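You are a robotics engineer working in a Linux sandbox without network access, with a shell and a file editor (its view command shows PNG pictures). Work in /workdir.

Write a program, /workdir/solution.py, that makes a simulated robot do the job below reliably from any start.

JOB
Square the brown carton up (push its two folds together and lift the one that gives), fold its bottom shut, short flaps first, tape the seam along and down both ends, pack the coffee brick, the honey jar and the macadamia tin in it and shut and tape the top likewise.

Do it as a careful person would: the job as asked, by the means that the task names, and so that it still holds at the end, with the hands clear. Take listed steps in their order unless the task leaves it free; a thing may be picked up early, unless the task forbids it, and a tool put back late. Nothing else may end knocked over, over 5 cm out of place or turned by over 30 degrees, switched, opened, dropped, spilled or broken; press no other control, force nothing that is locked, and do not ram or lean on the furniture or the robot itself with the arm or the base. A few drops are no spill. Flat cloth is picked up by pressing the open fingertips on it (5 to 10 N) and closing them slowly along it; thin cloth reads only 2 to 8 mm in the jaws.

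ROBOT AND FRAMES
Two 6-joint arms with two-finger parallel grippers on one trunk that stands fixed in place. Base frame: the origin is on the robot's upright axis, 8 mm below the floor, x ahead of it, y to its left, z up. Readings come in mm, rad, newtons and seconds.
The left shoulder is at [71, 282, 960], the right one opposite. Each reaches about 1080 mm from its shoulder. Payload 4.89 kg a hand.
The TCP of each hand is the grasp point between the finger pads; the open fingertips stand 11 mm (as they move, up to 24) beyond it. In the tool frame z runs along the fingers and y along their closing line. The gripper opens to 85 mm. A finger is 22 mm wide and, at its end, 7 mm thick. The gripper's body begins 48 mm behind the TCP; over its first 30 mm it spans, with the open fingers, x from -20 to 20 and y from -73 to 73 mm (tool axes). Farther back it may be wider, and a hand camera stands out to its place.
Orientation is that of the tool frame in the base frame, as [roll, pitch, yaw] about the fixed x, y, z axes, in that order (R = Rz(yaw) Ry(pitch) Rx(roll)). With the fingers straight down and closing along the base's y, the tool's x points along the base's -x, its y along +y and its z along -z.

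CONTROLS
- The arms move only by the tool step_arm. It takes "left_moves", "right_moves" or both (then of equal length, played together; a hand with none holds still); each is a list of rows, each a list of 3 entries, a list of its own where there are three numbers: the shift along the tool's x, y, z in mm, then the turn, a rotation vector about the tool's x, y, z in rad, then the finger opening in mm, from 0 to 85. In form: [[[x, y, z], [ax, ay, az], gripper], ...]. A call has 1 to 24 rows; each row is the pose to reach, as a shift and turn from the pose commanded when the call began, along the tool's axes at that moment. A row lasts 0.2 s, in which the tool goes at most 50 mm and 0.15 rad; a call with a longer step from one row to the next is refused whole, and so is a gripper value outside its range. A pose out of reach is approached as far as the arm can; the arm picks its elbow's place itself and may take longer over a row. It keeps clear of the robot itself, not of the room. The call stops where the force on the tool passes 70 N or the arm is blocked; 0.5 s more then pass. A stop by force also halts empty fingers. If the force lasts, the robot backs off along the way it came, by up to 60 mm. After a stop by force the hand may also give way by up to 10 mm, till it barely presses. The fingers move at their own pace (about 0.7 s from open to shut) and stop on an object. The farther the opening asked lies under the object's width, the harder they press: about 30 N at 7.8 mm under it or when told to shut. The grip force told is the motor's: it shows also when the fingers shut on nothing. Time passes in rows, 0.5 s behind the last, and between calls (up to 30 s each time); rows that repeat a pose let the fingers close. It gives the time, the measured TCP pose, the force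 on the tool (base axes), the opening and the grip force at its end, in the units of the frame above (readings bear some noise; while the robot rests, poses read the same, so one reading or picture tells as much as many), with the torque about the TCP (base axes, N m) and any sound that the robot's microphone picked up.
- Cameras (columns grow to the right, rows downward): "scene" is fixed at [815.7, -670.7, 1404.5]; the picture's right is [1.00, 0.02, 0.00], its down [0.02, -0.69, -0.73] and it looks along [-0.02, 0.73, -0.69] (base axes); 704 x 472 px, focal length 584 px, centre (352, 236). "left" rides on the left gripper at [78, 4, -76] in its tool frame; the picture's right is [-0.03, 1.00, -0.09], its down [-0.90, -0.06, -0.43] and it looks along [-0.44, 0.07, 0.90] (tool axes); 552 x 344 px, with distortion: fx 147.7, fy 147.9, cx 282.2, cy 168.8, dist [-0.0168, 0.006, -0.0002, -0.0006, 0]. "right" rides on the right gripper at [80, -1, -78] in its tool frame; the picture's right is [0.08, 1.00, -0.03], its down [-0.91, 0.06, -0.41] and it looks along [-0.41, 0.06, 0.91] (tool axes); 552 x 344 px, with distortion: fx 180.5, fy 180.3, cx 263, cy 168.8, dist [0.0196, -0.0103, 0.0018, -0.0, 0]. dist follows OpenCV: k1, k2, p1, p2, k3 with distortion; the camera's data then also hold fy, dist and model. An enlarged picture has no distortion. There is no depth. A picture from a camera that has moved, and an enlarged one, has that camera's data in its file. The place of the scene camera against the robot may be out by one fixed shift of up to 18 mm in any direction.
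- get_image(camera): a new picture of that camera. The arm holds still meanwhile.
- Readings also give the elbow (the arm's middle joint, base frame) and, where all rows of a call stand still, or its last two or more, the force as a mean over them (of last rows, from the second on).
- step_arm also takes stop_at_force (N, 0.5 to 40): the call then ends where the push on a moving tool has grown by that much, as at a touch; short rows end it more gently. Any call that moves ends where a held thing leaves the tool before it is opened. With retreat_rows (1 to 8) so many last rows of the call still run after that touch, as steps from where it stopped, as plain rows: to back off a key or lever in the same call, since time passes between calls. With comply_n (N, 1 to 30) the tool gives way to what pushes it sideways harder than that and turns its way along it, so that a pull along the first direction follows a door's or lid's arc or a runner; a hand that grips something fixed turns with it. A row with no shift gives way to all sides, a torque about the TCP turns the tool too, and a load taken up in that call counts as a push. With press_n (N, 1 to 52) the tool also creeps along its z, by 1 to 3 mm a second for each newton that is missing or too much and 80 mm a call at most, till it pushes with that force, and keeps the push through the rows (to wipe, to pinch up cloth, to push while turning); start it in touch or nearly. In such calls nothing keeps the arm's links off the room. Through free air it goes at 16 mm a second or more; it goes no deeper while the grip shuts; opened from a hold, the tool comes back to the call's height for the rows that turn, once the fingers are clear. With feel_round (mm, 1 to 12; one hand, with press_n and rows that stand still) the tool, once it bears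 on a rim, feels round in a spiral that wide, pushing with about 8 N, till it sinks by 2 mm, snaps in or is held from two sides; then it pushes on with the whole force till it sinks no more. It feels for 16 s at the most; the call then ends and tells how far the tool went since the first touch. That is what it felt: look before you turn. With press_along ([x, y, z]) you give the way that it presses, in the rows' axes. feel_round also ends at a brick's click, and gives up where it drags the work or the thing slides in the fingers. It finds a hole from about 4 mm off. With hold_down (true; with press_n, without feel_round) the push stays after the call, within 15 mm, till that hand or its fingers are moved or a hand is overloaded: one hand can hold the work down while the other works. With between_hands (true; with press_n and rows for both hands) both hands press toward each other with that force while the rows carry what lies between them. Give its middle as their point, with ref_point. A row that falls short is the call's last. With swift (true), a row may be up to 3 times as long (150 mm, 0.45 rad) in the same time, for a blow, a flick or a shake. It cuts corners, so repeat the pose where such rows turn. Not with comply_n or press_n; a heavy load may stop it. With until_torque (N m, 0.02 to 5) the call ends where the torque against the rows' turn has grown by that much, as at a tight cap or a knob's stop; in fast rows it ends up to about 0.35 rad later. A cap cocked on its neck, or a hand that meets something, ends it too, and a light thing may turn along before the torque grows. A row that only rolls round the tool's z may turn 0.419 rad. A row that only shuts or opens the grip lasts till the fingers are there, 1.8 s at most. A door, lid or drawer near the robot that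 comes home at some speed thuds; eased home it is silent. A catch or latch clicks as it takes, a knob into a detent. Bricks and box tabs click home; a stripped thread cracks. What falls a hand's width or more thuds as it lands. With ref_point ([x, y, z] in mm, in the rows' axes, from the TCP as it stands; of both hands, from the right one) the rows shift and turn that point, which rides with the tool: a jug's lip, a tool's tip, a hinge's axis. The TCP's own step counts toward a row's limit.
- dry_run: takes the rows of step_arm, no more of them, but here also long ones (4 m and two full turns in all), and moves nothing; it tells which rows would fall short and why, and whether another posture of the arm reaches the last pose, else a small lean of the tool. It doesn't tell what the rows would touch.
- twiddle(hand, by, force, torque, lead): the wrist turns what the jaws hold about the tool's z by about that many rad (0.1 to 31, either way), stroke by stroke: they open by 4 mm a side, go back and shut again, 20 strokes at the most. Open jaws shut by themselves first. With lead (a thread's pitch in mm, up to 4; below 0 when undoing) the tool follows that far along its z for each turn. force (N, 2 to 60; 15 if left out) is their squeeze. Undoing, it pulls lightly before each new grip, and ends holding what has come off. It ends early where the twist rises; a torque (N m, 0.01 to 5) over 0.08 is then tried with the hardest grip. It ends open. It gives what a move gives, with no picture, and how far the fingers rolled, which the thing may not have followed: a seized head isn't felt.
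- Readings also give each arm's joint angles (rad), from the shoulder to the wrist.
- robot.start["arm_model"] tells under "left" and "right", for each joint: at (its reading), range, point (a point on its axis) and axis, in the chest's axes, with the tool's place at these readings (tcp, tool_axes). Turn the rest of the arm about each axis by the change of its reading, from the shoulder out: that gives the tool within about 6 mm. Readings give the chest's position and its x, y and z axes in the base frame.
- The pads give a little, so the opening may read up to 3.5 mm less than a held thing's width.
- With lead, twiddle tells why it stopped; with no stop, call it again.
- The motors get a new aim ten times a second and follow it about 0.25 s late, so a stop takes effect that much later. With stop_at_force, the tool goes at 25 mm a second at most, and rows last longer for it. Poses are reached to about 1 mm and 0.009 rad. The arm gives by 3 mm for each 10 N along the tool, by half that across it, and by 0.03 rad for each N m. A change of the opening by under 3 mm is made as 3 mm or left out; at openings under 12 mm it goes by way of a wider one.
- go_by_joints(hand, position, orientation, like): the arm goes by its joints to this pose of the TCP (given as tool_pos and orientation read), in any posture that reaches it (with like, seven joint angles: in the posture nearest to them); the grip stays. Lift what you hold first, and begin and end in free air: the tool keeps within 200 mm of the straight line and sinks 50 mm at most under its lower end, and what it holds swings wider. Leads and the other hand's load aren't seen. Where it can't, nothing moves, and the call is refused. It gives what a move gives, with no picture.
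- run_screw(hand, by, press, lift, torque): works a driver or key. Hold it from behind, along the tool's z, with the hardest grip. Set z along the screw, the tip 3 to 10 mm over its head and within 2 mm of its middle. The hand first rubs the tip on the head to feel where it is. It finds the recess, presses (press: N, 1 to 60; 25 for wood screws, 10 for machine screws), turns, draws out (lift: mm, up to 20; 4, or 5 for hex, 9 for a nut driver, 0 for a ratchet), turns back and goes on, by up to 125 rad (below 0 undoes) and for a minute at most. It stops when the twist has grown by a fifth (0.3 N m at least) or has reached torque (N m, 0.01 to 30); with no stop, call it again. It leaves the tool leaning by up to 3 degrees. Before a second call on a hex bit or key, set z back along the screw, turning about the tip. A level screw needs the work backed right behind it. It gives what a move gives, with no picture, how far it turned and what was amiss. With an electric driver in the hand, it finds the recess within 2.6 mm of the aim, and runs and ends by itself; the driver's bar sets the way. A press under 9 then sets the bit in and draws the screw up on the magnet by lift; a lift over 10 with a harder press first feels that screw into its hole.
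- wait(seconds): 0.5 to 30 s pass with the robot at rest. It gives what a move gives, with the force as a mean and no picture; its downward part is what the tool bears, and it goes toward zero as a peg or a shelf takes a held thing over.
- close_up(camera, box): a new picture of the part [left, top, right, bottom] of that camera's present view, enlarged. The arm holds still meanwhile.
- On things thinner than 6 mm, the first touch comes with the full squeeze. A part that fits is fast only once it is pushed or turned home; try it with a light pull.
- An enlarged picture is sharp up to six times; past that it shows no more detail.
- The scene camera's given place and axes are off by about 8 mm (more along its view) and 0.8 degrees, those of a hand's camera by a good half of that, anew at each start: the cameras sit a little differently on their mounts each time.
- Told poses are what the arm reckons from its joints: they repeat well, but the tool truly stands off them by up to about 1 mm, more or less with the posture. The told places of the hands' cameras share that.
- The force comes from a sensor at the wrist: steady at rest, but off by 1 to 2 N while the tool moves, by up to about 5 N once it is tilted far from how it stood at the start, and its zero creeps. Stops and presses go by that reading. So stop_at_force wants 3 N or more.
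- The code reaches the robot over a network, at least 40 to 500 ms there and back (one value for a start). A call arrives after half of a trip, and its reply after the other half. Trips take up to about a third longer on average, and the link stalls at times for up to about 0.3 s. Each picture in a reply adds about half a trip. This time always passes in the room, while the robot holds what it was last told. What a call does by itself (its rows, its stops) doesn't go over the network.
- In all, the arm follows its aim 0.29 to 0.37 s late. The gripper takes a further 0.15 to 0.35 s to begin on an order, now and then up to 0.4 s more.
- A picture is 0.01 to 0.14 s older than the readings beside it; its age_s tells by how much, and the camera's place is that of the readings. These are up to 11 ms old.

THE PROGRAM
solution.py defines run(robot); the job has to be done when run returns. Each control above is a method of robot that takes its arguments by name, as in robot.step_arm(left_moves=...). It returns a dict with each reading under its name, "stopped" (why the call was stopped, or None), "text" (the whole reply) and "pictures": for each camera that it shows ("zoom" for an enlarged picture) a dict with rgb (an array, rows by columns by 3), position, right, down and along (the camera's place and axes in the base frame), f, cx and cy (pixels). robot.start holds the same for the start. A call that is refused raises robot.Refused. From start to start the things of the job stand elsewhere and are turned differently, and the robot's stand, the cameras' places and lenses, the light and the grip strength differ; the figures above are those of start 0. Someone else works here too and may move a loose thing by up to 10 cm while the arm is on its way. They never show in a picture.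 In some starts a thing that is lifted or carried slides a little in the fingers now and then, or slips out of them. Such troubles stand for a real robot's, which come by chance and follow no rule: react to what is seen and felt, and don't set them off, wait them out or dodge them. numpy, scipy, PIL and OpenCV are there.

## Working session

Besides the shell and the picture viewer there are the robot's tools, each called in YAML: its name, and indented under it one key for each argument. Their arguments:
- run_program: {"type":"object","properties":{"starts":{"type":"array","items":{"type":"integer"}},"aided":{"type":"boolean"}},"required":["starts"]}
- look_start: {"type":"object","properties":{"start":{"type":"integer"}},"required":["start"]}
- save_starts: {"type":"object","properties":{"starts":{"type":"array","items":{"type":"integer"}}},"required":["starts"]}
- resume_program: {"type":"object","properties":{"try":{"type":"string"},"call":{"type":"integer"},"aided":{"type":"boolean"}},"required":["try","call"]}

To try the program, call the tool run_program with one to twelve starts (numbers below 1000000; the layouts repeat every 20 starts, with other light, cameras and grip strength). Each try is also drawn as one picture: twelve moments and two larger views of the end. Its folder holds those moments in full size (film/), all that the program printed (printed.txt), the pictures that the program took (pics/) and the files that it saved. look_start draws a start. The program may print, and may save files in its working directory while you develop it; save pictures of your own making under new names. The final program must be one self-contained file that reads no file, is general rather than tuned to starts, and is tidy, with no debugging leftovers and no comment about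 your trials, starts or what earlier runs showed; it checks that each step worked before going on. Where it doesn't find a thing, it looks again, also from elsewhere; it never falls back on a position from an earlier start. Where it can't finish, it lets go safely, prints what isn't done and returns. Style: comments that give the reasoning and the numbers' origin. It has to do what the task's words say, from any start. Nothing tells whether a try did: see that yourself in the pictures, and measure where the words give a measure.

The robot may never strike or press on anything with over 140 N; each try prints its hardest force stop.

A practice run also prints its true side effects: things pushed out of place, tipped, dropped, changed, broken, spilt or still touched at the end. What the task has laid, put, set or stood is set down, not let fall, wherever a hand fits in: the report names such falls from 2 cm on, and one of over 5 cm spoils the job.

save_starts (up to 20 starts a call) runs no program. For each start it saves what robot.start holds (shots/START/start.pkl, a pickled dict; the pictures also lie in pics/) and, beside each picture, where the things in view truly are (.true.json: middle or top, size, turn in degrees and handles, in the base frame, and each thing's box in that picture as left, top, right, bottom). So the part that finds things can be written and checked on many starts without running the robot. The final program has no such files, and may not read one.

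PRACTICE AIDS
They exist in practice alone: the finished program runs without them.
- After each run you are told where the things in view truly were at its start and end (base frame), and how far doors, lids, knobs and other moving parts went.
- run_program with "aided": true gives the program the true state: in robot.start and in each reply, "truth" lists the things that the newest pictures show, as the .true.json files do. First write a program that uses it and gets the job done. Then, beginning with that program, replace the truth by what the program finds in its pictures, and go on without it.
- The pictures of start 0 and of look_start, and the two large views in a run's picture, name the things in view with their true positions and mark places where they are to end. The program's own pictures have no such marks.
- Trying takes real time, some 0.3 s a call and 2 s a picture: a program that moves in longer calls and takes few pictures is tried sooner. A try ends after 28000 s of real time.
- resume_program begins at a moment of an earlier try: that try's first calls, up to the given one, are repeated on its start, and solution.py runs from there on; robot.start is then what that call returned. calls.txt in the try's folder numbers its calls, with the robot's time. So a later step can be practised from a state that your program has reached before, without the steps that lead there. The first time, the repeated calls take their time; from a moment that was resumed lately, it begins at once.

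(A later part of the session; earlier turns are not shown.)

```bash
cd /workdir; python3 -c "
import json,pickle
seen={}
for s in range(20):
    for c in ['scene','left','right']:
        for t in json.load(open(f'shots/{s}/pics/000_{c}.true.json'))['things']:
            if t['name'] not in seen:
                seen[t['name']]=1; print(s,c,t)
for s in [5,9,10,12,16]:
    for c in ['scene','left','right']:
        for t in json.load(open(f'shots/{s}/pics/000_{c}.true.json'))['things']:
            if 'tape' in t['name']: print(s,c,t)
from PIL import Image
for b in [12,16]: pass
"
```

```text
0 scene {'name': 'coffee brick', 'centre': [751.0, 225.0, 773.0], 'size': [100.0, 50.0, 50.0], 'yaw': 48.0, 'tilt': 0, 'foot_top_z': [748.0, 798.0], 'box': [291, 131, 348, 184]}
0 scene {'name': 'brown carton inside', 'top': [784.0, -52.0, 826.0], 'size': [198.0, 138.0], 'yaw': -98.0}
0 scene {'name': 'honey jar', 'centre': [999.0, 219.0, 781.0], 'size': [51.0, 51.0, 66.0], 'yaw': 106.0, 'tilt': 0, 'foot_top_z': [748.0, 814.0], 'box': [440, 135, 473, 180]}
0 scene {'name': 'macadamia tin', 'centre': [791.0, 84.0, 777.0], 'size': [55.0, 55.0, 58.0], 'yaw': -27.0, 'tilt': 0, 'foot_top_z': [748.0, 806.0], 'box': [323, 181, 357, 228]}
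0 scene {'name': 'brown carton back bottom flap', 'centre': [718.0, -194.0, 759.0], 'handles': [[684.0, -223.0, 759.0]], 'moves': 'turns', 'axis': [-0.15, -0.99, 0.0], 'pivot': [756.0, -199.0, 759.0], 'now': 0.0, 'shut_open': [90.0, 0.0], 'box': [227, 287, 322, 421]}
0 scene {'name': 'brown carton right bottom flap', 'centre': [718.0, -224.0, 752.0], 'handles': [[692.0, -196.0, 751.0]], 'moves': 'turns', 'axis': [0.15, 0.99, -0.03], 'pivot': [756.0, -230.0, 752.0], 'now': -0.0, 'shut_open': [90.0, 0.0], 'box': [231, 413, 287, 423]}
0 scene {'name': 'brown carton front bottom flap', 'centre': [740.0, -45.0, 749.0], 'handles': [[716.0, -7.0, 749.0]], 'moves': 'turns', 'axis': [0.15, 0.99, 0.0], 'pivot': [778.0, -51.0, 749.0], 'now': 0.0, 'shut_open': [90.0, 0.0], 'box': [273, 225, 323, 294]}
0 scene {'name': 'brown carton back wall', 'centre': [806.0, -207.0, 759.0], 'moves': 'turns', 'axis': [-0.99, 0.15, 0.0], 'pivot': [791.0, -311.0, 757.0], 'now': 178.0, 'shut_open': [90.0, 0.0], 'box': [287, 292, 393, 438]}
0 scene {'name': 'brown carton left bottom flap', 'centre': [749.0, -16.0, 756.0], 'handles': [[716.0, -36.0, 757.0]], 'moves': 'turns', 'axis': [-0.15, -0.99, 0.03], 'pivot': [786.0, -22.0, 756.0], 'now': 0.0, 'shut_open': [90.0, 0.0], 'box': [275, 223, 343, 292]}
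0 scene {'name': 'brown carton right wall', 'centre': [802.0, -237.0, 752.0], 'moves': 'turns', 'axis': [-0.99, 0.15, 0.0], 'pivot': [813.0, -162.0, 751.0], 'now': 2.0, 'shut_open': [90.0, 0.0], 'box': [290, 425, 369, 439]}
1 scene {'name': 'brown carton', 'centre': [833.0, -103.0, 748.0], 'size': [210.0, 101.0, 4.0], 'yaw': -79.0, 'tilt': 0, 'foot_top_z': [746.0, 750.0], 'box': [362, 295, 431, 309]}
1 scene {'name': 'brown carton left wall', 'centre': [828.0, -73.0, 755.0], 'moves': 'turns', 'axis': [-0.98, -0.18, 0.0], 'pivot': [842.0, -147.0, 756.0], 'now': 2.0, 'shut_open': [90.0, 0.0], 'box': [365, 238, 440, 307]}
2 scene {'name': 'brown carton right top flap', 'centre': [832.0, -138.0, 738.0], 'handles': [[862.0, -144.0, 738.0]], 'moves': 'turns', 'axis': [-0.18, -0.98, 0.03], 'pivot': [795.0, -131.0, 738.0], 'now': -0.0, 'shut_open': [90.0, 0.0], 'box': [362, 337, 404, 359]}
2 scene {'name': 'brown carton back top flap', 'centre': [842.0, -109.0, 745.0], 'handles': [[871.0, -115.0, 745.0]], 'moves': 'turns', 'axis': [0.18, 0.98, 0.0], 'pivot': [804.0, -102.0, 745.0], 'now': 0.0, 'shut_open': [90.0, 0.0], 'box': [300, 230, 406, 359]}
5 scene {'name': 'red tape gun', 'centre': [859.0, -468.0, 771.0], 'size': [307.0, 125.0, 58.0], 'yaw': -8.0, 'tilt': 0, 'foot_top_z': [742.0, 800.0], 'handles': [[764.0, -472.0, 771.0]], 'box': [385, 106, 514, 176]}
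5 scene {'name': 'brown carton front top flap', 'centre': [916.0, -198.0, 744.0], 'handles': [[942.0, -212.0, 744.0]], 'moves': 'turns', 'axis': [-0.46, -0.89, 0.0], 'pivot': [882.0, -180.0, 744.0], 'now': 0.0, 'shut_open': [90.0, 0.0], 'box': [298, 204, 390, 260]}
5 scene {'name': 'brown carton left top flap', 'centre': [926.0, -169.0, 750.0], 'handles': [[953.0, -183.0, 750.0]], 'moves': 'turns', 'axis': [0.46, 0.89, -0.03], 'pivot': [892.0, -152.0, 750.0], 'now': 0.0, 'shut_open': [90.0, 0.0], 'box': [299, 204, 391, 259]}
5 scene {'name': 'red tape gun', 'centre': [859.0, -468.0, 771.0], 'size': [307.0, 125.0, 58.0], 'yaw': -8.0, 'tilt': 0, 'foot_top_z': [742.0, 800.0], 'handles': [[764.0, -472.0, 771.0]], 'box': [385, 106, 514, 176]}
5 left {'name': 'red tape gun', 'centre': [859.0, -468.0, 771.0], 'size': [307.0, 125.0, 58.0], 'yaw': -8.0, 'tilt': 0, 'foot_top_z': [742.0, 800.0], 'handles': [[764.0, -472.0, 771.0]], 'box': [6, 140, 96, 232]}
5 right {'name': 'red tape gun', 'centre': [859.0, -468.0, 771.0], 'size': [307.0, 125.0, 58.0], 'yaw': -8.0, 'tilt': 0, 'foot_top_z': [742.0, 800.0], 'handles': [[764.0, -472.0, 771.0]], 'box': [192, 147, 232, 224]}
9 scene {'name': 'red tape gun', 'centre': [893.0, -651.0, 760.0], 'size': [307.0, 125.0, 58.0], 'yaw': 17.0, 'tilt': 0, 'foot_top_z': [731.0, 789.0], 'handles': [[809.0, -695.0, 760.0]], 'box': [243, 55, 381, 103]}
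9 left {'name': 'red tape gun', 'centre': [893.0, -651.0, 760.0], 'size': [307.0, 125.0, 58.0], 'yaw': 17.0, 'tilt': 0, 'foot_top_z': [731.0, 789.0], 'handles': [[809.0, -695.0, 760.0]], 'box': [-118, 218, 7, 319]}
9 right {'name': 'red tape gun', 'centre': [893.0, -651.0, 760.0], 'size': [307.0, 125.0, 58.0], 'yaw': 17.0, 'tilt': 0, 'foot_top_z': [731.0, 789.0], 'handles': [[809.0, -695.0, 760.0]], 'box': [142, 171, 233, 274]}
10 scene {'name': 'red tape gun', 'centre': [874.0, -502.0, 770.0], 'size': [307.0, 125.0, 58.0], 'yaw': 30.0, 'tilt': 0, 'foot_top_z': [741.0, 799.0], 'handles': [[801.0, -564.0, 770.0]], 'box': [438, 381, 595, 472]}
10 left {'name': 'red tape gun', 'centre': [874.0, -502.0, 770.0], 'size': [307.0, 125.0, 58.0], 'yaw': 30.0, 'tilt': 0, 'foot_top_z': [741.0, 799.0], 'handles': [[801.0, -564.0, 770.0]], 'box': [-26, 268, 7, 344]}
10 right {'name': 'red tape gun', 'centre': [874.0, -502.0, 770.0], 'size': [307.0, 125.0, 58.0], 'yaw': 30.0, 'tilt': 0, 'foot_top_z': [741.0, 799.0], 'handles': [[801.0, -564.0, 770.0]], 'box': [134, 197, 240, 300]}
12 scene {'name': 'red tape gun', 'centre': [841.0, -594.0, 774.0], 'size': [307.0, 125.0, 58.0], 'yaw': 54.0, 'tilt': 0, 'foot_top_z': [745.0, 803.0], 'handles': [[800.0, -680.0, 774.0]], 'box': [367, 324, 455, 472]}
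12 left {'name': 'red tape gun', 'centre': [841.0, -594.0, 774.0], 'size': [307.0, 125.0, 58.0], 'yaw': 54.0, 'tilt': 0, 'foot_top_z': [745.0, 803.0], 'handles': [[800.0, -680.0, 774.0]], 'box': [-20, 217, 112, 277]}
12 right {'name': 'red tape gun', 'centre': [841.0, -594.0, 774.0], 'size': [307.0, 125.0, 58.0], 'yaw': 54.0, 'tilt': 0, 'foot_top_z': [745.0, 803.0], 'handles': [[800.0, -680.0, 774.0]], 'box': [72, 214, 218, 312]}
16 scene {'name': 'red tape gun', 'centre': [768.0, -560.0, 770.0], 'size': [307.0, 125.0, 58.0], 'yaw': -40.0, 'tilt': 0, 'foot_top_z': [741.0, 799.0], 'handles': [[685.0, -514.0, 770.0]], 'box': [354, 66, 451, 147]}
16 left {'name': 'red tape gun', 'centre': [768.0, -560.0, 770.0], 'size': [307.0, 125.0, 58.0], 'yaw': -40.0, 'tilt': 0, 'foot_top_z': [741.0, 799.0], 'handles': [[685.0, -514.0, 770.0]]}
16 right {'name': 'red tape gun', 'centre': [768.0, -560.0, 770.0], 'size': [307.0, 125.0, 58.0], 'yaw': -40.0, 'tilt': 0, 'foot_top_z': [741.0, 799.0], 'handles': [[685.0, -514.0, 770.0]], 'box': [115, 167, 189, 251]}
```

View /workdir/view/m12.png

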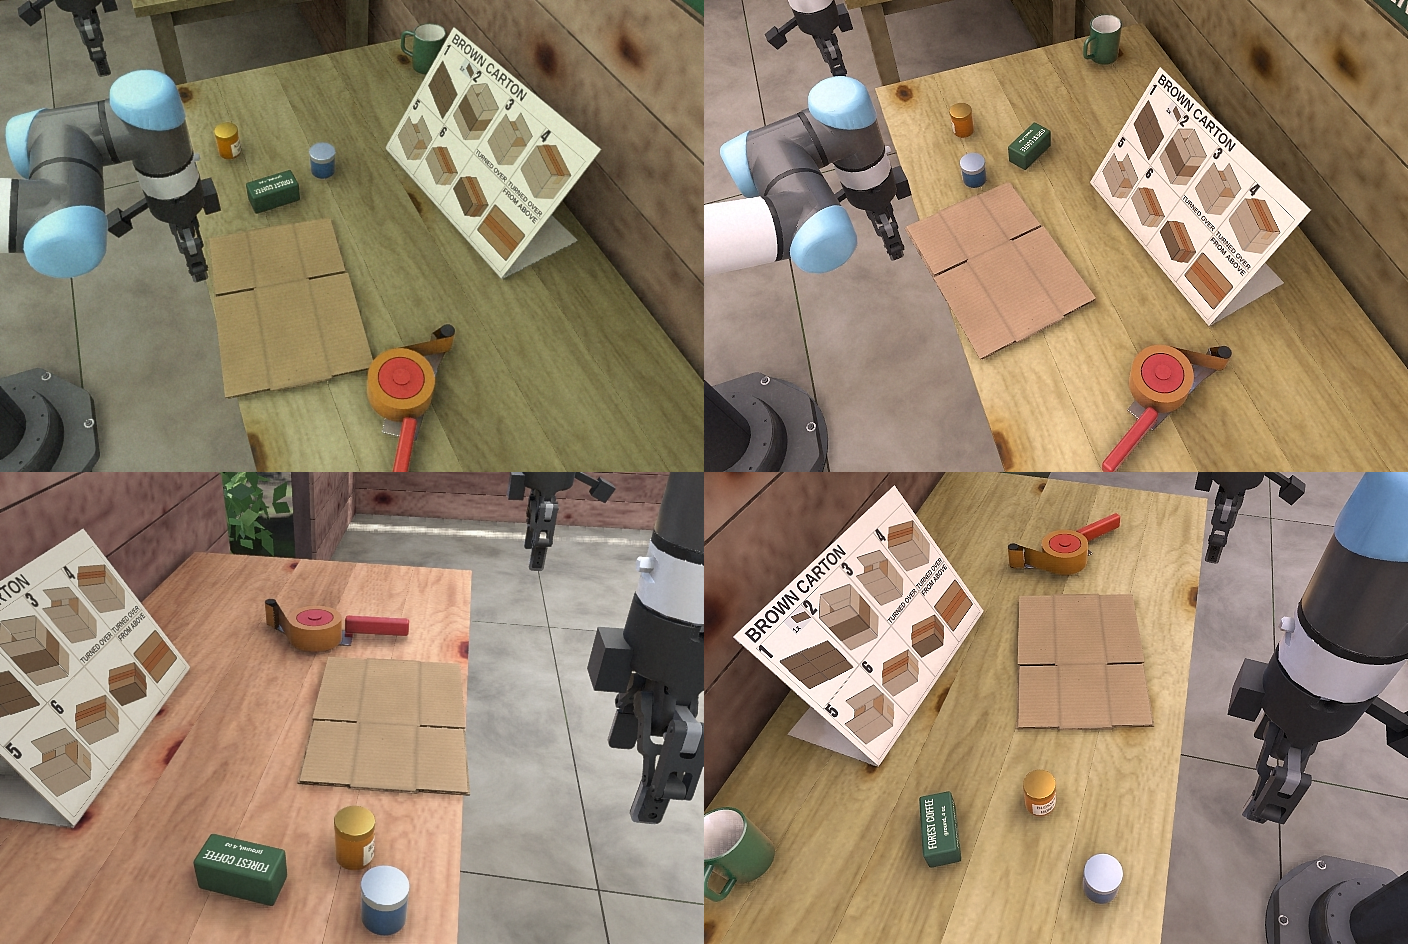

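View /workdir/view/m16.png

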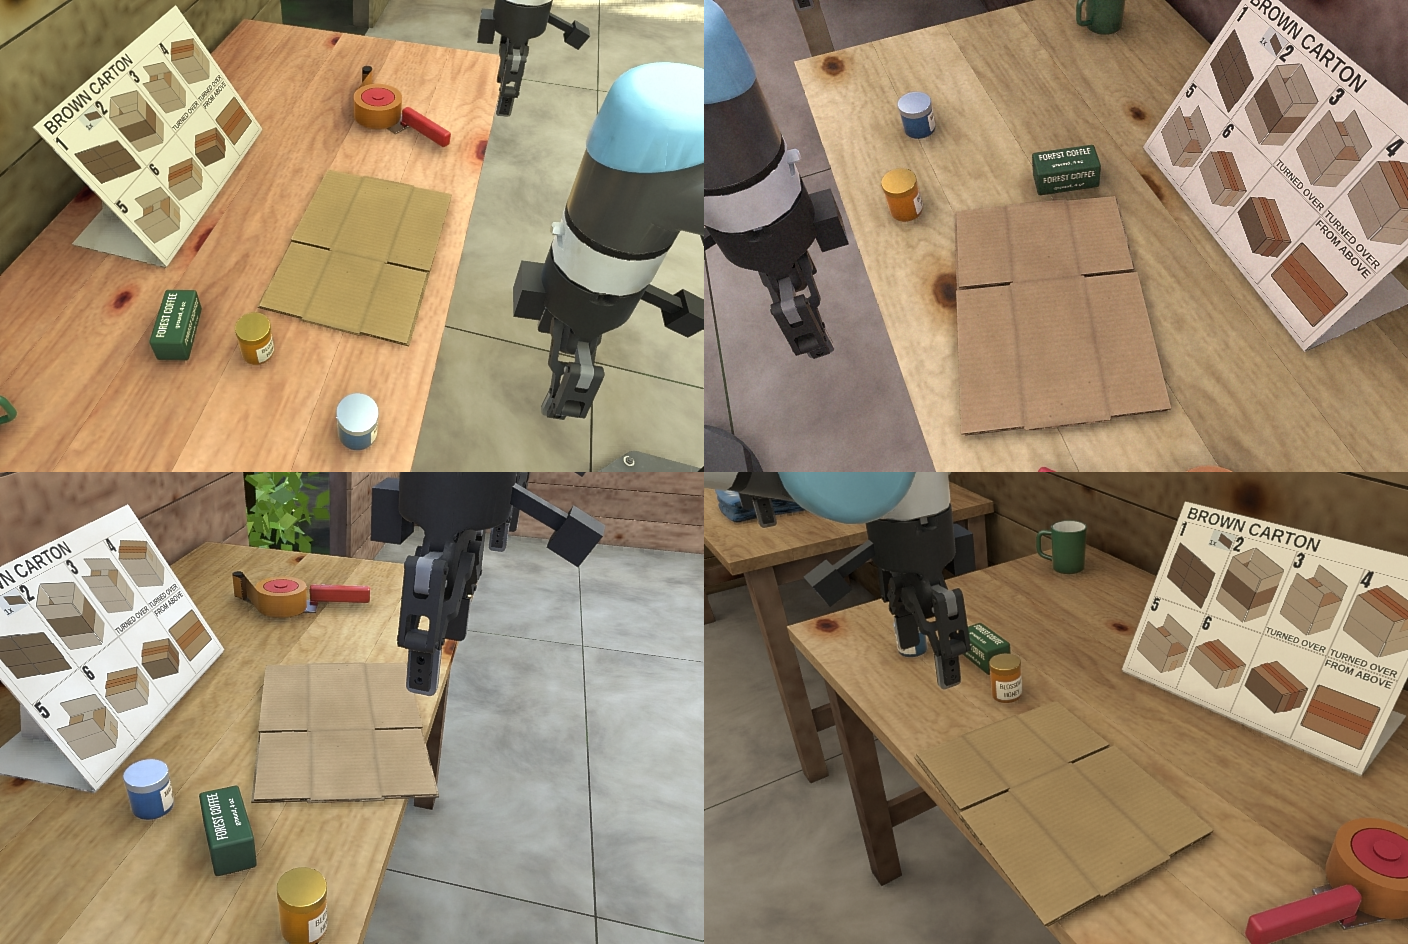

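```bash
cd /workdir; cat > solution.py <<'E'
import os, sys, numpy as np
def run(robot):
    print(os.getcwd(), os.listdir('.'), sys.path, os.path.exists('/workdir/shots'))
    print([m for m in dir(robot) if not m.startswith('_')])
    print(robot.start.keys())
    for t in robot.start.get('truth',[]): print(t)
    r=robot.close_up(camera='scene', box=[0,0,300,300])
    print(r['text'])
    print({k:(v if k!='rgb' else v.shape) for k,v in r['pictures']['zoom'].items()})
    r=robot.close_up(camera='scene', box=[370,90,530,197])
    r=robot.close_up(camera='scene', box=[310,160,510,320])
    r=robot.close_up(camera='scene', box=[160,30,320,200])
    r=robot.close_up(camera='scene', box=[140,130,260,260])
    r=robot.step_arm(right_moves=[[[0,0,-10],[0,0,0],85]])
    print(r['text']); print(r.keys(), r['pictures'].keys())
E
```

```text
(no output)
```

run_program:
  starts: [1]
  aided: true

```text
start 1: the program ran to its end; ended at 3 s after 6 calls; force stops 0; side effects: none; picture: runs/002_start1/film.png
truly, at the start (base frame, mm): brown carton middle [833.0, -103.0, 748.0], turned -79.0 degrees; coffee brick middle [865.0, 186.0, 771.0], turned -40.0 degrees; brown carton inside top [790.0, -111.0, 825.0], turned -79.0 degrees; honey jar middle [874.0, 291.0, 779.0], turned -46.0 degrees; macadamia tin middle [683.0, 143.0, 775.0], turned 77.0 degrees; brown carton back bottom flap middle [774.0, -267.0, 757.0], turned to 0.0 degrees (shut 90.0, open 0.0); brown carton front bottom flap middle [746.0, -119.0, 748.0], turned to 0.0 degrees (shut 90.0, open 0.0); brown carton left bottom flap middle [744.0, -89.0, 755.0], turned to 0.0 degrees (shut 90.0, open 0.0); brown carton back wall middle [861.0, -250.0, 757.0], turned to 178.0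 degrees (shut 90.0, open 0.0); brown carton left wall middle [828.0, -73.0, 755.0], turned to 2.0 degrees (shut 90.0, open 0.0)
truly, at the end (base frame, mm): brown carton middle [833.0, -103.0, 748.0], turned -79.0 degrees; coffee brick middle [865.0, 186.0, 771.0], turned -40.0 degrees; brown carton inside top [790.0, -111.0, 825.0], turned -79.0 degrees; honey jar middle [874.0, 291.0, 779.0], turned -46.0 degrees; macadamia tin middle [683.0, 143.0, 775.0], turned 77.0 degrees; brown carton back bottom flap middle [774.0, -267.0, 757.0], turned to 0.0 degrees (shut 90.0, open 0.0); brown carton front bottom flap middle [746.0, -119.0, 748.0], turned to 0.0 degrees (shut 90.0, open 0.0); brown carton left bottom flap middle [744.0, -89.0, 755.0], turned to 0.0 degrees (shut 90.0, open 0.0); brown carton back wall middle [861.0, -250.0, 757.0], turned to 178.0 degrees (shut 90.0, open 0.0); brown carton left wall middle [828.0, -73.0, 755.0], turned to 2.0 degrees (shut 90.0, open 0.0)
truly, parts that move: brown carton back bottom flap turns from 90 (shut) to 0 (open) degrees: 0 at the start, 0 to 0 on the way, 0 at the end; brown carton front bottom flap turns from 90 (shut) to 0 (open) degrees: 0 at the start, 0 to 0 on the way, 0 at the end; brown carton left bottom flap turns from 90 (shut) to 0 (open) degrees: 0 at the start, 0 to 0 on the way, 0 at the end; brown carton back wall turns from 90 (shut) to 0 (open) degrees: 178 at the start, 178 to 178 on the way, 178 at the end; brown carton left wall turns from 90 (shut) to 0 (open) degrees: 2 at the start, 2 to 2 on the way, 2 at the end
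 757.0]], 'moves': 'turns', 'axis': [0.18, -0.98, 0.0], 'pivot': [811.0, -260.0, 757.0], 'now': 0.0, 'shut_open': [90.0, 0.0]}
{'name': 'brown carton front bottom flap', 'centre': [746.0, -119.0, 748.0], 'handles': [[711.0, -91.0, 748.0]], 'moves': 'turns', 'axis': [-0.18, 0.98, 0.0], 'pivot': [784.0, -112.0, 748.0], 'now': 0.0, 'shut_open': [90.0, 0.0]}
{'name': 'brown carton left bottom flap', 'centre': [744.0, -89.0, 755.0], 'handles': [[720.0, -118.0, 755.0]], 'moves': 'turns', 'axis': [0.18, -0.98, 0.03], 'pivot': [782.0, -82.0, 755.0], 'now': 0.0, 'shut_open': [90.0, 0.0]}
{'name': 'brown carton back wall', 'centre': [861.0, -250.0, 757.0], 'moves': 'turns', 'axis': [-0.98, -0.18, 0.0], 'pivot': [880.0, -354.0, 755.0], 'now': 178.0, 'shut_open': [90.0, 0.0]}
{'name': 'brown carton left wall', 'centre': [828.0, -73.0, 755.0], 'moves': 'turns', 'axis': [-0.98, -0.18, 0.0], 'pivot': [842.0, -147.0, 756.0], 'now': 2.0, 'shut_open': [90.0, 0.0]}
1.57 times; it has an f, cx and cy of its own
{'position': array([ 603.5,  649. , 1348.4]), 'right': array([-0.9121, -0.41  ,  0.    ]), 'down': array([-0.2377,  0.5289, -0.8147]), 'along': array([ 0.334 , -0.7431, -0.5799]), 'f': 910.1, 'cx': 553.8, 'cy': 371.3, 'age_s': 0.091, 'rgb': (472, 704, 3)}
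time_s: 2.6
left_tool_pos: [576.5, 205.9, 1064.5]
left_orientation: [-3.142, 0.0, -3.14]
left_wrist_force: [-0.1, 0.4, -0.6]
left_torque: [-0.05, -0.02, 0.01]
left_grip_width: 85.3
left_gripper_force: 0.1
left_joint angles: [0.15, 0.136, 0.0, 1.625, 1.763, 1.571, 0.152]
left_elbow: [116.0, 403.9, 1380.8]
right_tool_pos: [618.8, -291.8, 1073.5]
right_orientation: [3.141, 0.0, -3.142]
right_wrist_force: [0.4, -0.6, -0.8]
right_torque: [0.09, 0.04, -0.01]
right_grip_width: 85.3
right_gripper_force: 0.1
right_joint angles: [-0.01, 0.168, 0.0, 1.567, 1.733, 1.571, -0.012]
right_elbow: [131.0, -414.0, 1379.1]
right joints allow a turn about the tool's z of: [2.967, -2.967]
chest position: [0.0, 0.1, 959.9]
chest axes: [[1.0, 0.0, 0.0], [0.0, 1.0, 0.0], [0.0, 0.0, 1.0]]
dict_keys(['stopped', 'text', 'time_s', 'left_tool_pos', 'left_orientation', 'left_wrist_force', 'left_torque', 'left_grip_width', 'left_gripper_force', 'left_joint angles', 'left_elbow', 'right_tool_pos', 'right_orientation', 'right_wrist_force', 'right_torque', 'right_grip_width', 'right_gripper_force', 'right_joint angles', 'right_elbow', "right joints allow a turn about the tool's z of", 'chest position', 'chest axes', 'truth', 'pictures']) dict_keys([])
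```

```bash
cd /workdir; ls -R runs | head -50; head -c 1500 runs/002_start1/printed.txt; cat runs/002_start1/calls.txt
```

```text
runs:
002_start1

runs/002_start1:
calls.txt
film
film.png
pics
printed.txt
solution.py

runs/002_start1/film:
00_0s.png
01_0s.png
02_0s.png
03_0s.png
04_0s.png
05_0s.png
06_3s.png
07_3s.png
08_3s.png
09_3s.png
10_3s.png
11_3s.png

runs/002_start1/pics:
000_left.json
000_left.png
000_right.json
000_right.png
000_scene.json
000_scene.png
001_zoom.json
001_zoom.png
002_zoom.json
002_zoom.png
003_zoom.json
003_zoom.png
004_zoom.json
004_zoom.png
005_zoom.json
005_zoom.png
['Refused', 'start']
dict_keys(['stopped', 'text', 'time_s', 'left_tool_pos', 'left_orientation', 'left_wrist_force', 'left_torque', 'left_grip_width', 'left_gripper_force', 'left_joint angles', 'left_elbow', 'right_tool_pos', 'right_orientation', 'right_wrist_force', 'right_torque', 'right_grip_width', 'right_gripper_force', 'right_joint angles', 'right_elbow', 'chest position', 'chest axes', 'truth', 'pictures', 'arm_model'])
{'name': 'brown carton', 'centre': [833.0, -103.0, 748.0], 'size': [210.0, 101.0, 4.0], 'yaw': -79.0, 'tilt': 0, 'foot_top_z': [746.0, 750.0]}
{'name': 'coffee brick', 'centre': [865.0, 186.0, 771.0], 'size': [100.0, 50.0, 50.0], 'yaw': -40.0, 'tilt': 0, 'foot_top_z': [746.0, 796.0]}
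{'name': 'brown carton inside', 'top': [790.0, -111.0, 825.0], 'size': [198.0, 138.0], 'yaw': -79.0}
{'name': 'honey jar', 'centre': [874.0, 291.0, 779.0], 'size': [51.0, 51.0, 66.0], 'yaw': -46.0, 'tilt': 0, 'foot_top_z': [746.0, 812.0]}
{'name': 'macadamia tin', 'centre': [683.0, 143.0, 775.0], 'size': [55.0, 551 0.1 s close_up
2 0.5 s close_up
3 0.8 s close_up
4 1.1 s close_up
5 1.4 s close_up
6 2.6 s step_arm
```

```bash
cd /workdir; python3 -c "
from PIL import Image
W=Image.new('RGB',(1408,944))
for i,k in enumerate([1,2,4,5]):
    W.paste(Image.open(f'runs/002_start1/pics/00{k}_zoom.png'),((i%2)*704,(i//2)*472))
W.save('view/a.png')
"
```

```text
(no output)
```

View /workdir/view/a.png

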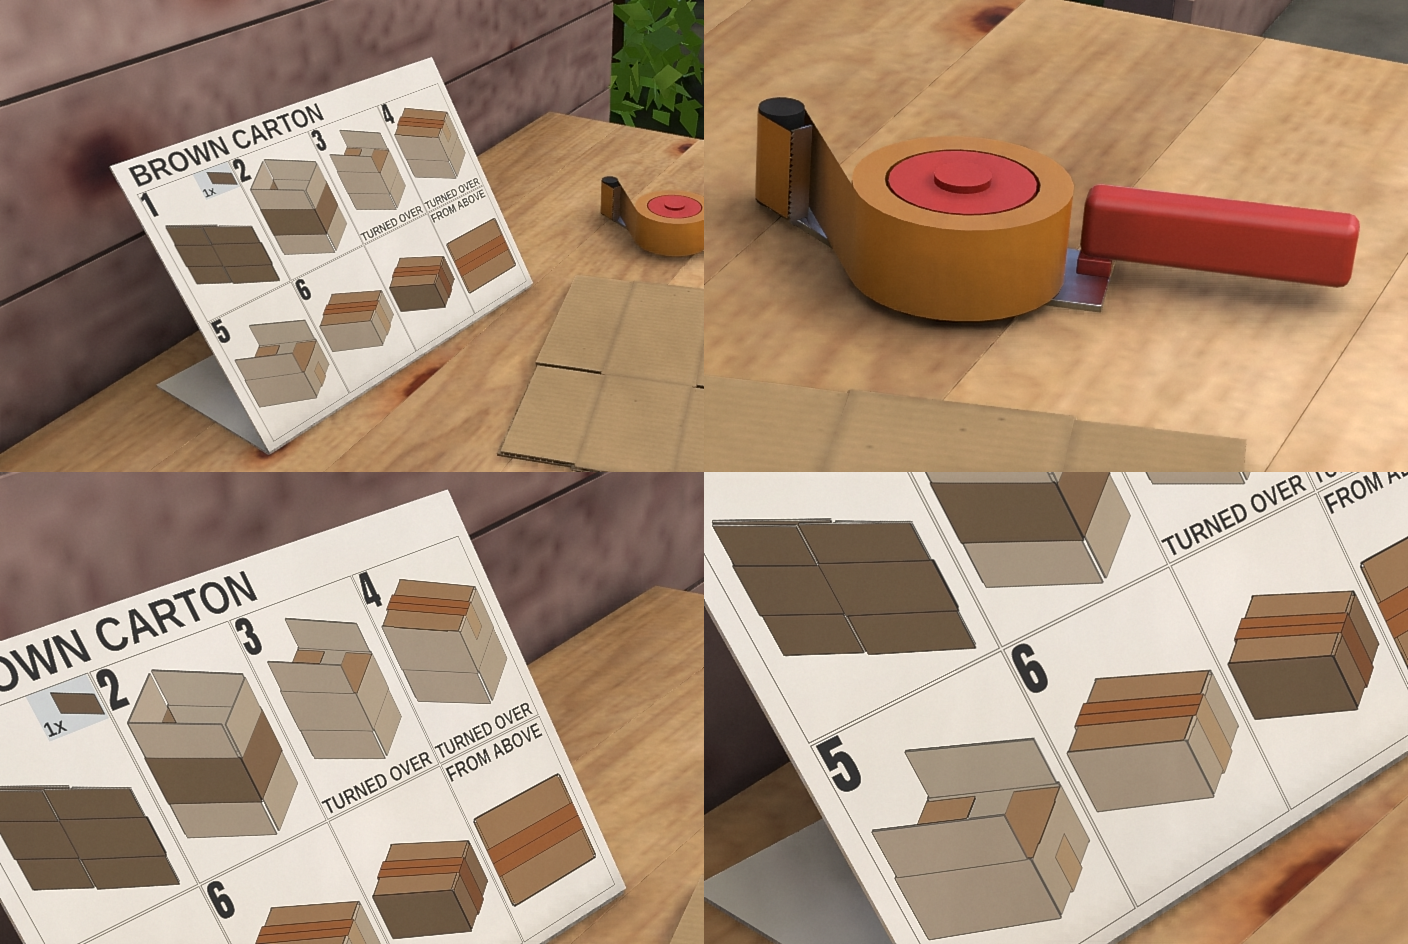

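View /workdir/runs/002_start1/film.png

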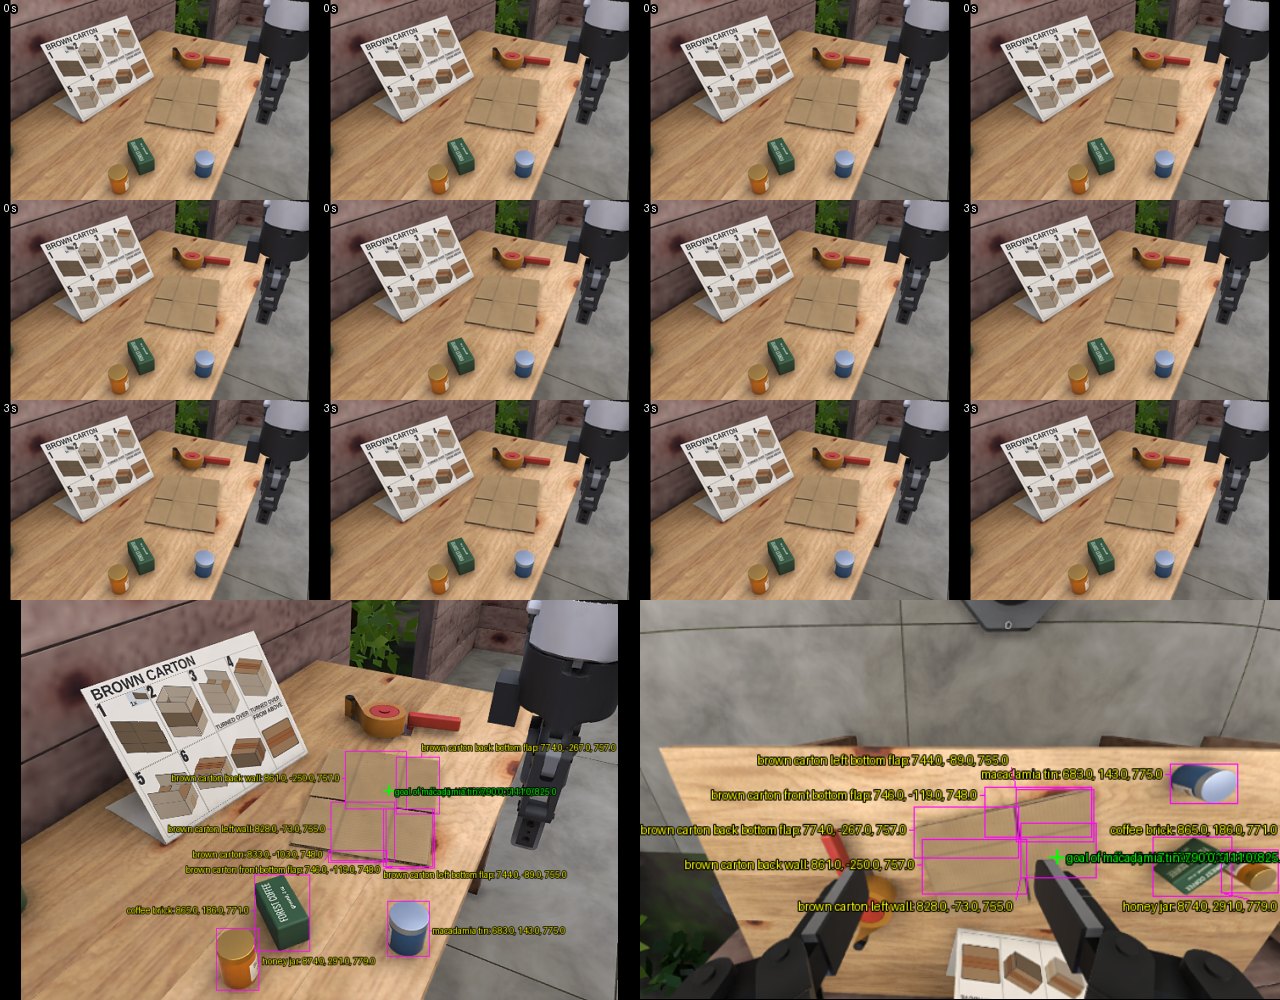

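```bash
cd /workdir; python3 -c "
import pickle,json,numpy as np
for s in range(20):
    st=pickle.load(open(f'shots/{s}/start.pkl','rb'))
    m=st['arm_model']
    print(s,m['left']['point'][0],m['right']['point'][0],st['chest position'],st['left_orientation'],st['left_joint angles'],st['right_joint angles'], st['pictures']['left']['f'],st['pictures']['right']['f'])
"
python3 -c "import mujoco" ; python3 -c "import matplotlib; print(matplotlib.__version__)"; which gcc
```

```text
0 [60.0, 420.0, 0.0] [60.0, -420.0, 0.0] [-0.1, -0.1, 960.1] [3.141, 0.0, -3.142] [-0.082, 0.255, 0.0, 1.532, 1.787, 1.571, -0.082] [0.211, 0.044, 0.0, 1.628, 1.672, 1.571, 0.209] 147.7 180.5
1 [60.0, 420.0, 0.0] [60.0, -420.0, 0.0] [0.0, 0.1, 959.9] [-3.142, 0.0, -3.14] [0.15, 0.136, 0.0, 1.625, 1.763, 1.571, 0.152] [-0.01, 0.171, 0.0, 1.587, 1.758, 1.571, -0.01] 162.9 185.6
2 [60.0, 420.0, 0.0] [60.0, -420.0, 0.0] [-0.1, -0.0, 960.1] [3.14, 0.002, 3.14] [-0.305, 0.244, 0.0, 1.627, 1.873, 1.571, -0.307] [0.272, 0.12, 0.0, 1.627, 1.747, 1.574, 0.274] 263.4 154.8
3 [60.0, 420.0, 0.0] [60.0, -420.0, 0.0] [0.0, 0.2, 960.0] [-3.141, 0.0, -3.142] [0.143, 0.264, 0.0, 1.442, 1.707, 1.571, 0.143] [0.031, 0.065, 0.0, 1.698, 1.761, 1.569, 0.031] 173.8 150.2
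4 [60.0, 420.0, 0.0] [60.0, -420.0, 0.0] [-0.1, -0.1, 960.1] [-3.141, 0.0, -3.141] [-0.077, 0.264, 0.0, 1.538, 1.801, 1.571, -0.077] [0.166, 0.031, 0.0, 1.82, 1.85, 1.571, 0.166] 142.6 162.8
5 [60.0, 420.0, 0.0] [60.0, -420.0, 0.0] [-0.1, 0.0, 960.0] [-3.141, 0.002, 3.14] [0.187, 0.213, 0.0, 1.482, 1.695, 1.571, 0.187] [-0.005, 0.267, 0.0, 1.466, 1.733, 1.571, -0.003] 146.8 152.9
6 [60.0, 420.0, 0.0] [60.0, -420.0, 0.0] [-0.2, -0.1, 960.1] [3.142, 0.002, 3.14] [0.262, 0.304, 0.0, 1.497, 1.803, 1.571, 0.26] [-0.089, 0.117, 0.0, 1.756, 1.873, 1.571, -0.089] 163.8 199.1
7 [60.0, 420.0, 0.0] [60.0, -420.0, 0.0] [-0.1, 0.0, 960.1] [3.141, 0.0, -3.14] [0.417, 0.283, 0.0, 1.47, 1.752, 1.571, 0.419] [-0.239, -0.241, 0.0, 2.026, 1.785, 1.571, -0.237] 196.5 163.8
8 [60.0, 420.0, 0.0] [60.0, -420.0, 0.0] [-0.1, 0.0, 959.9] [-3.141, 0.0, 3.141] [0.134, 0.361, 0.0, 1.428, 1.789, 1.571, 0.133] [-0.099, -0.138, 0.0, 1.812, 1.674, 1.573, -0.099] 153.4 167.9
9 [60.0, 420.0, 0.0] [60.0, -420.0, 0.0] [0.0, -0.1, 960.1] [-3.142, 0.0, 3.141] [0.257, 0.115, 0.0, 1.698, 1.815, 1.571, 0.257] [-0.267, 0.229, 0.0, 1.634, 1.862, 1.571, -0.267] 174.5 189.3
10 [60.0, 420.0, 0.0] [60.0, -420.0, 0.0] [-0.2, 0.0, 960.0] [3.141, 0.002, -3.14] [0.108, 0.394, 0.0, 1.477, 1.871, 1.571, 0.11] [-0.133, 0.077, 0.0, 1.806, 1.88, 1.571, -0.133] 188.9 221.4
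11 [60.0, 420.0, 0.0] [60.0, -420.0, 0.0] [0.0, -0.1, 959.9] [-3.142, 0.0, -3.14] [0.124, 0.206, 0.0, 1.527, 1.735, 1.571, 0.124] [-0.07, 0.134, 0.0, 1.799, 1.934, 1.571, -0.07] 232.2 148.6
12 [60.0, 420.0, 0.0] [60.0, -420.0, 0.0] [0.0, 0.0, 960.1] [3.136, 0.002, 3.141] [0.37, 0.223, 0.0, 1.494, 1.717, 1.576, 0.37] [-0.108, 0.155, 0.0, 1.787, 1.943, 1.571, -0.11] 171.7 192.8
13 [60.0, 420.0, 0.0] [60.0, -420.0, 0.0] [0.1, -0.1, 960.1] [3.14, 0.002, 3.141] [0.178, 0.257, 0.0, 1.634, 1.892, 1.573, 0.178] [0.11, 0.148, 0.0, 1.81, 1.957, 1.569, 0.11] 165.2 149.0
14 [60.0, 420.0, 0.0] [60.0, -420.0, 0.0] [0.1, 0.0, 960.1] [3.141, -0.002, 3.142] [0.218, 0.216, 0.0, 1.625, 1.84, 1.571, 0.218] [-0.182, 0.166, 0.0, 1.745, 1.911, 1.571, -0.18] 171.3 160.9
15 [60.0, 420.0, 0.0] [60.0, -420.0, 0.0] [-0.0, 0.1, 959.9] [3.142, 0.001, 3.14] [0.003, 0.047, 0.0, 1.686, 1.733, 1.571, 0.002] [0.175, 0.38, 0.0, 1.459, 1.84, 1.571, 0.175] 189.3 203.9
16 [60.0, 420.0, 0.0] [60.0, -420.0, 0.0] [-0.1, -0.2, 959.9] [-3.142, 0.0, -3.142] [0.171, 0.047, 0.0, 1.84, 1.885, 1.571, 0.171] [0.023, 0.093, 0.0, 1.799, 1.89, 1.571, 0.021] 162.7 150.1
17 [60.0, 420.0, 0.0] [60.0, -420.0, 0.0] [0.0, 0.0, 960.0] [3.142, 0.0, 3.14] [0.141, 0.337, 0.0, 1.484, 1.82, 1.571, 0.14] [-0.021, 0.138, 0.0, 1.833, 1.97, 1.571, -0.019] 211.5 186.0
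18 [60.0, 420.0, 0.0] [60.0, -420.0, 0.0] [-0.0, -0.0, 960.1] [-3.141, 0.0, 3.141] [0.161, 0.101, 0.0, 1.621, 1.723, 1.571, 0.161] [0.087, 0.14, 0.0, 1.682, 1.82, 1.571, 0.086] 165.9 174.9
19 [60.0, 420.0, 0.0] [60.0, -420.0, 0.0] [-0.1, -0.1, 959.9] [-3.141, 0.0, 3.142] [0.248, 0.106, 0.0, 1.707, 1.815, 1.571, 0.248] [0.023, 0.126, 0.0, 1.785, 1.913, 1.571, 0.023] 215.8 182.6Traceback (most recent call last):
  File "<string>", line 1, in <module>
    import matplotlib; print(matplotlib.__version__)
    ^^^^^^^^^^^^^^^^^
ModuleNotFoundError: No module named 'matplotlib'
which: no gcc in (/usr/local/sbin:/usr/local/bin:/usr/sbin:/usr/bin:/sbin:/bin)
```

```bash
mkdir -p /workdir/dev && cd /workdir/dev; cat > lib.py <<'E'
import numpy as np, cv2, json, pickle, os
from scipy.spatial.transform import Rotation as Rot
np.set_printoptions(precision=1, suppress=True, linewidth=160)
X,Y,Z=np.eye(3)
def V(*a): return np.array(a,float)
def unit(v): v=np.asarray(v,float); return v/np.linalg.norm(v)
def rot(axis,deg): return Rot.from_rotvec(unit(axis)*np.radians(deg)).as_matrix()
def rv(R): return Rot.from_matrix(R).as_rotvec()
def frame(z,y):
    z=unit(z); y=unit(np.asarray(y,float)-z*np.dot(y,z)); return np.column_stack([np.cross(y,z),y,z])
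DOWN=frame(-Z,Y)
class Kin:
    def __init__(s,m,chest):
        i=[0,1,3,4,5,6]
        s.q0=np.array(m['at'])[i]; s.lim=np.array(m['range'])[i]
        s.pt=np.array(m['point'])[i]+chest; s.ax=np.array([unit(a) for a in np.array(m['axis'])[i]])
        s.tcp=np.array(m['tcp'])+chest; s.R=Rot.from_matrix(np.array(m['tool_axes']).T).as_matrix()
    def fk(s,q):
        R=np.eye(3); t=np.zeros(3); P=[];A=[]
        Rs=Rot.from_rotvec(s.ax*(q-s.q0)[:,None]).as_matrix()
        for k in range(6):
            P.append(R@s.pt[k]+t); A.append(R@s.ax[k])
            t=t+R@(s.pt[k]-Rs[k]@s.pt[k]); R=R@Rs[k]
        return R@s.tcp+t,R@s.R,np.array(P),np.array(A)
    def ik(s,p,R,q,n=60):
        q=np.array(q,float)
        for _ in range(n):
            p1,R1,P,A=s.fk(q)
            e=np.r_[(p-p1)/300,rv(R@R1.T)]
            if np.linalg.norm(e)<1e-4: break
            J=np.vstack([np.cross(A,p1-P).T/300,A.T])
            d=J.T@np.linalg.solve(J@J.T+1e-4*np.eye(6),e)
            q=np.clip(q+d*min(1,0.3/np.abs(d).max()),s.lim[:,0],s.lim[:,1])
        return q,np.linalg.norm(e)*300
class Bot:
    def __init__(s,robot):
        s.r=robot; s.last=robot.start; s.cmd={}; s.g={}; s.n=0; s.T={}
        for h in('left','right'): s.sync(h); s.g[h]=min(85,max(0,s.last[h+'_grip_width']))
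        s.note(robot.start); s.verbose=True
    def note(s,r):
        s.last=r
        for t in r.get('truth',[]) or []: s.T[t['name'].replace('brown carton ','')]=t
    def pose(s,h): return V(*s.last[h+'_tool_pos']),Rot.from_euler('xyz',s.last[h+'_orientation']).as_matrix()
    def force(s,h): return V(*s.last[h+'_wrist_force'])
    def sync(s,h): s.cmd[h]=s.pose(h)
    def call(s,name,**k):
        r=getattr(s.r,name)(**k); s.n+=1; s.note(r); return r
    def dense(s,h,way,step,turn):
        p,R=s.cmd[h]; g=s.g[h]; out=[]
        for w in way:
            p1=p if w[0] is None else np.asarray(w[0],float); R1=R if len(w)<2 or w[1] is None else w[1]; g1=g if len(w)<3 or w[2] is None else w[2]
            out.append((p,R,p1,R1,g1,max(1,int(np.ceil(max(np.linalg.norm(p1-p)/step,np.linalg.norm(rv(R.T@R1))/turn)-1e-6)))))
            p,R,g=p1,R1,g1
        return out
    def go(s,left=None,right=None,step=40,turn=0.12,tag='',**opt):
        ways={h:s.dense(h,w,step,turn) for h,w in(('left',left),('right',right)) if w}
        m=max(len(w) for w in ways.values()); rows={h:[] for h in ways}
        for i in range(m):
            n=max(w[i][5] for w in ways.values() if i<len(w))
            for h,w in ways.items():
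                if i>=len(w): rows[h]+=[rows[h][-1]]*n; continue
                p,R,p1,R1,g,_=w[i]; d=rv(R.T@R1)
                rows[h]+=[(p+(p1-p)*k/n,R@Rot.from_rotvec(d*k/n).as_matrix(),g) for k in range(1,n+1)]
        N=len(next(iter(rows.values())))
        for a in range(0,N,24):
            k=dict(opt)
            for h in rows:
                p,R=s.cmd[h]
                k[h+'_moves']=[[(R.T@(p1-p)).tolist(),rv(R.T@R1).tolist(),float(g)] for p1,R1,g in rows[h][a:a+24]]
            r=s.call('step_arm',**k)
            for h in rows:
                p1,R1,g=rows[h][a:a+24][-1]; s.cmd[h]=(p1,R1); s.g[h]=g
            if s.verbose: s.show(tag,rows)
            if r['stopped'] or 'press_n' in opt:
                for h in rows: s.sync(h)
                if r['stopped']: return r
        return r
    def show(s,tag,hands):
        r=s.last; o=f"[{s.n}] t={r['time_s']} {tag}"
        for h in hands:
            p,R=s.pose(h); o+=f" |{h[0].upper()} p={p} e={p-s.cmd[h][0]} a={np.linalg.norm(rv(R.T@s.cmd[h][1])):.3f} F={s.force(h)} g={r[h+'_grip_width']}/{r[h+'_gripper_force']}"
        if r['stopped']: o+=' STOP '+str(r['stopped'])
        known=('time_s','left_','right_','chest','left joints','right joints')
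        ex=[l for l in r['text'].split('\n') if l.strip() and not l.startswith(known) and not l.startswith('truth')]
        if ex: o+=' TXT '+' / '.join(ex)[:400]
        print(o)
    def pic(s,cam): r=s.call('get_image',camera=cam); print(f'[{s.n}] pic',cam); return r['pictures'][cam]
    def zoom(s,cam,box): r=s.call('close_up',camera=cam,box=[int(b) for b in box]); print(f'[{s.n}] zoom',cam,box); return r['pictures']['zoom']
    def angles(s):
        print('   truth:',' '.join(f"{t['name'].replace('brown carton ','').replace(' flap','')}={t['now']:.0f}" for t in s.last.get('truth',[]) if 'now' in t),
              ' '.join(f"{t['name']}@{t['centre']}/{t['yaw']}/{t['tilt']}" for t in s.last.get('truth',[]) if t['name'] in('brown carton','red tape gun')))
    def mount(s,h,pic):
        p,R=s.pose(h); return R.T@(pic['position']-p), R.T@np.column_stack([pic['right'],pic['down'],pic['along']])
def project(pic,P):
    d=np.atleast_2d(P)-pic['position']; c=np.column_stack([d@pic['right'],d@pic['down'],d@pic['along']])
    x,y=c[:,0]/c[:,2],c[:,1]/c[:,2]
    if pic.get('dist') is not None:
        k1,k2,p1,p2,k3=pic['dist']; r2=x*x+y*y; f=1+k1*r2+k2*r2**2+k3*r2**3
        x,y=x*f+2*p1*x*y+p2*(r2+2*x*x),y*f+p1*(r2+2*y*y)+2*p2*x*y
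    return np.column_stack([pic['cx']+pic['f']*x,pic['cy']+pic.get('fy',pic['f'])*y])
def ray(pic,uv):
    uv=np.atleast_2d(np.asarray(uv,float)); K=np.array([[pic['f'],0,pic['cx']],[0,pic.get('fy',pic['f']),pic['cy']],[0,0,1]])
    xy=cv2.undistortPoints(uv[:,None,:],K,np.array(pic['dist']) if pic.get('dist') is not None else None)[:,0]
    return xy[:,:1]*np.array(pic['right'])+xy[:,1:]*np.array(pic['down'])+np.array(pic['along'])
def on_z(pic,uv,z):
    d=ray(pic,uv); c=np.array(pic['position']); return c+d*((z-c[2])/d[:,2:])
def load(path):
    from PIL import Image
    p={k:(np.array(v) if isinstance(v,list) else v) for k,v in json.load(open(path+'.json')).items()}
    p['rgb']=np.array(Image.open(path+'.png').convert('RGB')); return p
def ortho(pic,o,ex,ey,xr,yr,res=1.0):
    xs=np.arange(xr[0],xr[1],res); ys=np.arange(yr[1],yr[0],-res)
    P=o+xs[None,:,None]*ex+ys[:,None,None]*ey
    uv=project(pic,P.reshape(-1,3)).reshape(len(ys),len(xs),2).astype(np.float32)-0.5
    return cv2.remap(pic['rgb'],uv[...,0],uv[...,1],cv2.INTER_LINEAR)
E
cat > mont.py <<'E'
import sys,glob
from PIL import Image, ImageDraw
# usage: mont.py run cols width n1 n2 ...   (no numbers: all)
run=glob.glob(f'/workdir/runs/{int(sys.argv[1]):03d}_*')[0]; cols=int(sys.argv[2]); w=int(sys.argv[3])
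fs=sorted(glob.glob(run+'/pics/*.png'))
if len(sys.argv)>4:
    sel=[]
    for a in sys.argv[4:]:
        if a=='film': sel+=sorted(glob.glob(run+'/film/*.png'))
        elif '-' in a:
            lo,hi=map(int,a.split('-')); sel+=[f for f in fs if lo<=int(f.split('/')[-1].split('_')[0])<=hi]
        else: sel+=[f for f in fs if int(f.split('/')[-1].split('_')[0])==int(a)]
    fs=sel
else: fs=[f for f in fs if not f.split('/')[-1].startswith('000')]
h=int(w*472/704); W=Image.new('RGB',(cols*w,h*((len(fs)+cols-1)//cols)))
for i,f in enumerate(fs):
    im=Image.open(f).convert('RGB'); k=min(w/im.width,h/im.height); im=im.resize((int(im.width*k),int(im.height*k)),Image.LANCZOS)
    ImageDraw.Draw(im).text((3,3),f.split('/')[-1][:-4],fill=(255,255,0)); W.paste(im,((i%cols)*w,(i//cols)*h))
W.save('/workdir/view/a.png'); print(len(fs),W.size)
E
cd ..; cat > solution.py <<'E'
import sys; sys.path.insert(0,'/workdir/dev')
from lib import *
import time
def run(robot):
    b=Bot(robot)
    mp,mR=b.mount('right',robot.start['pictures']['right']); pic0=robot.start['pictures']['right']
    G=V(*b.T['red tape gun']['centre'])
    def look(target,d,R,half):
        cam=target-d*(R@mR[:,2]); t=time.time()
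        b.go(right=[(cam-R@mp,R)]); print('real',time.time()-t); t=time.time()
        k=pic0['f']*half/d
        b.zoom('right',[pic0['cx']-k*1.6,pic0['cy']-k,pic0['cx']+k*1.6,pic0['cy']+k]); print('real',time.time()-t)
    b.go(right=[(None,None,85)])
    for dx,half,d in((0,110,300),(130,35,180),(-60,60,200)):
        R=rot(Z,0)@rot(Y,25)@DOWN
        look(G+V(dx,0,0),d+20,R,half)
    tip=G+V(135,0,0)
    look(tip,200,rot(Z,-70)@rot(Y,-20)@DOWN,45)
    look(tip,200,rot(Z,-130)@rot(Y,-15)@DOWN,45)
    look(tip,250,rot(Z,0)@rot(Y,0)@DOWN,45)
    look(tip,200,rot(Z,80)@rot(Y,-20)@DOWN,45)
E
```

```text
(no output)
```

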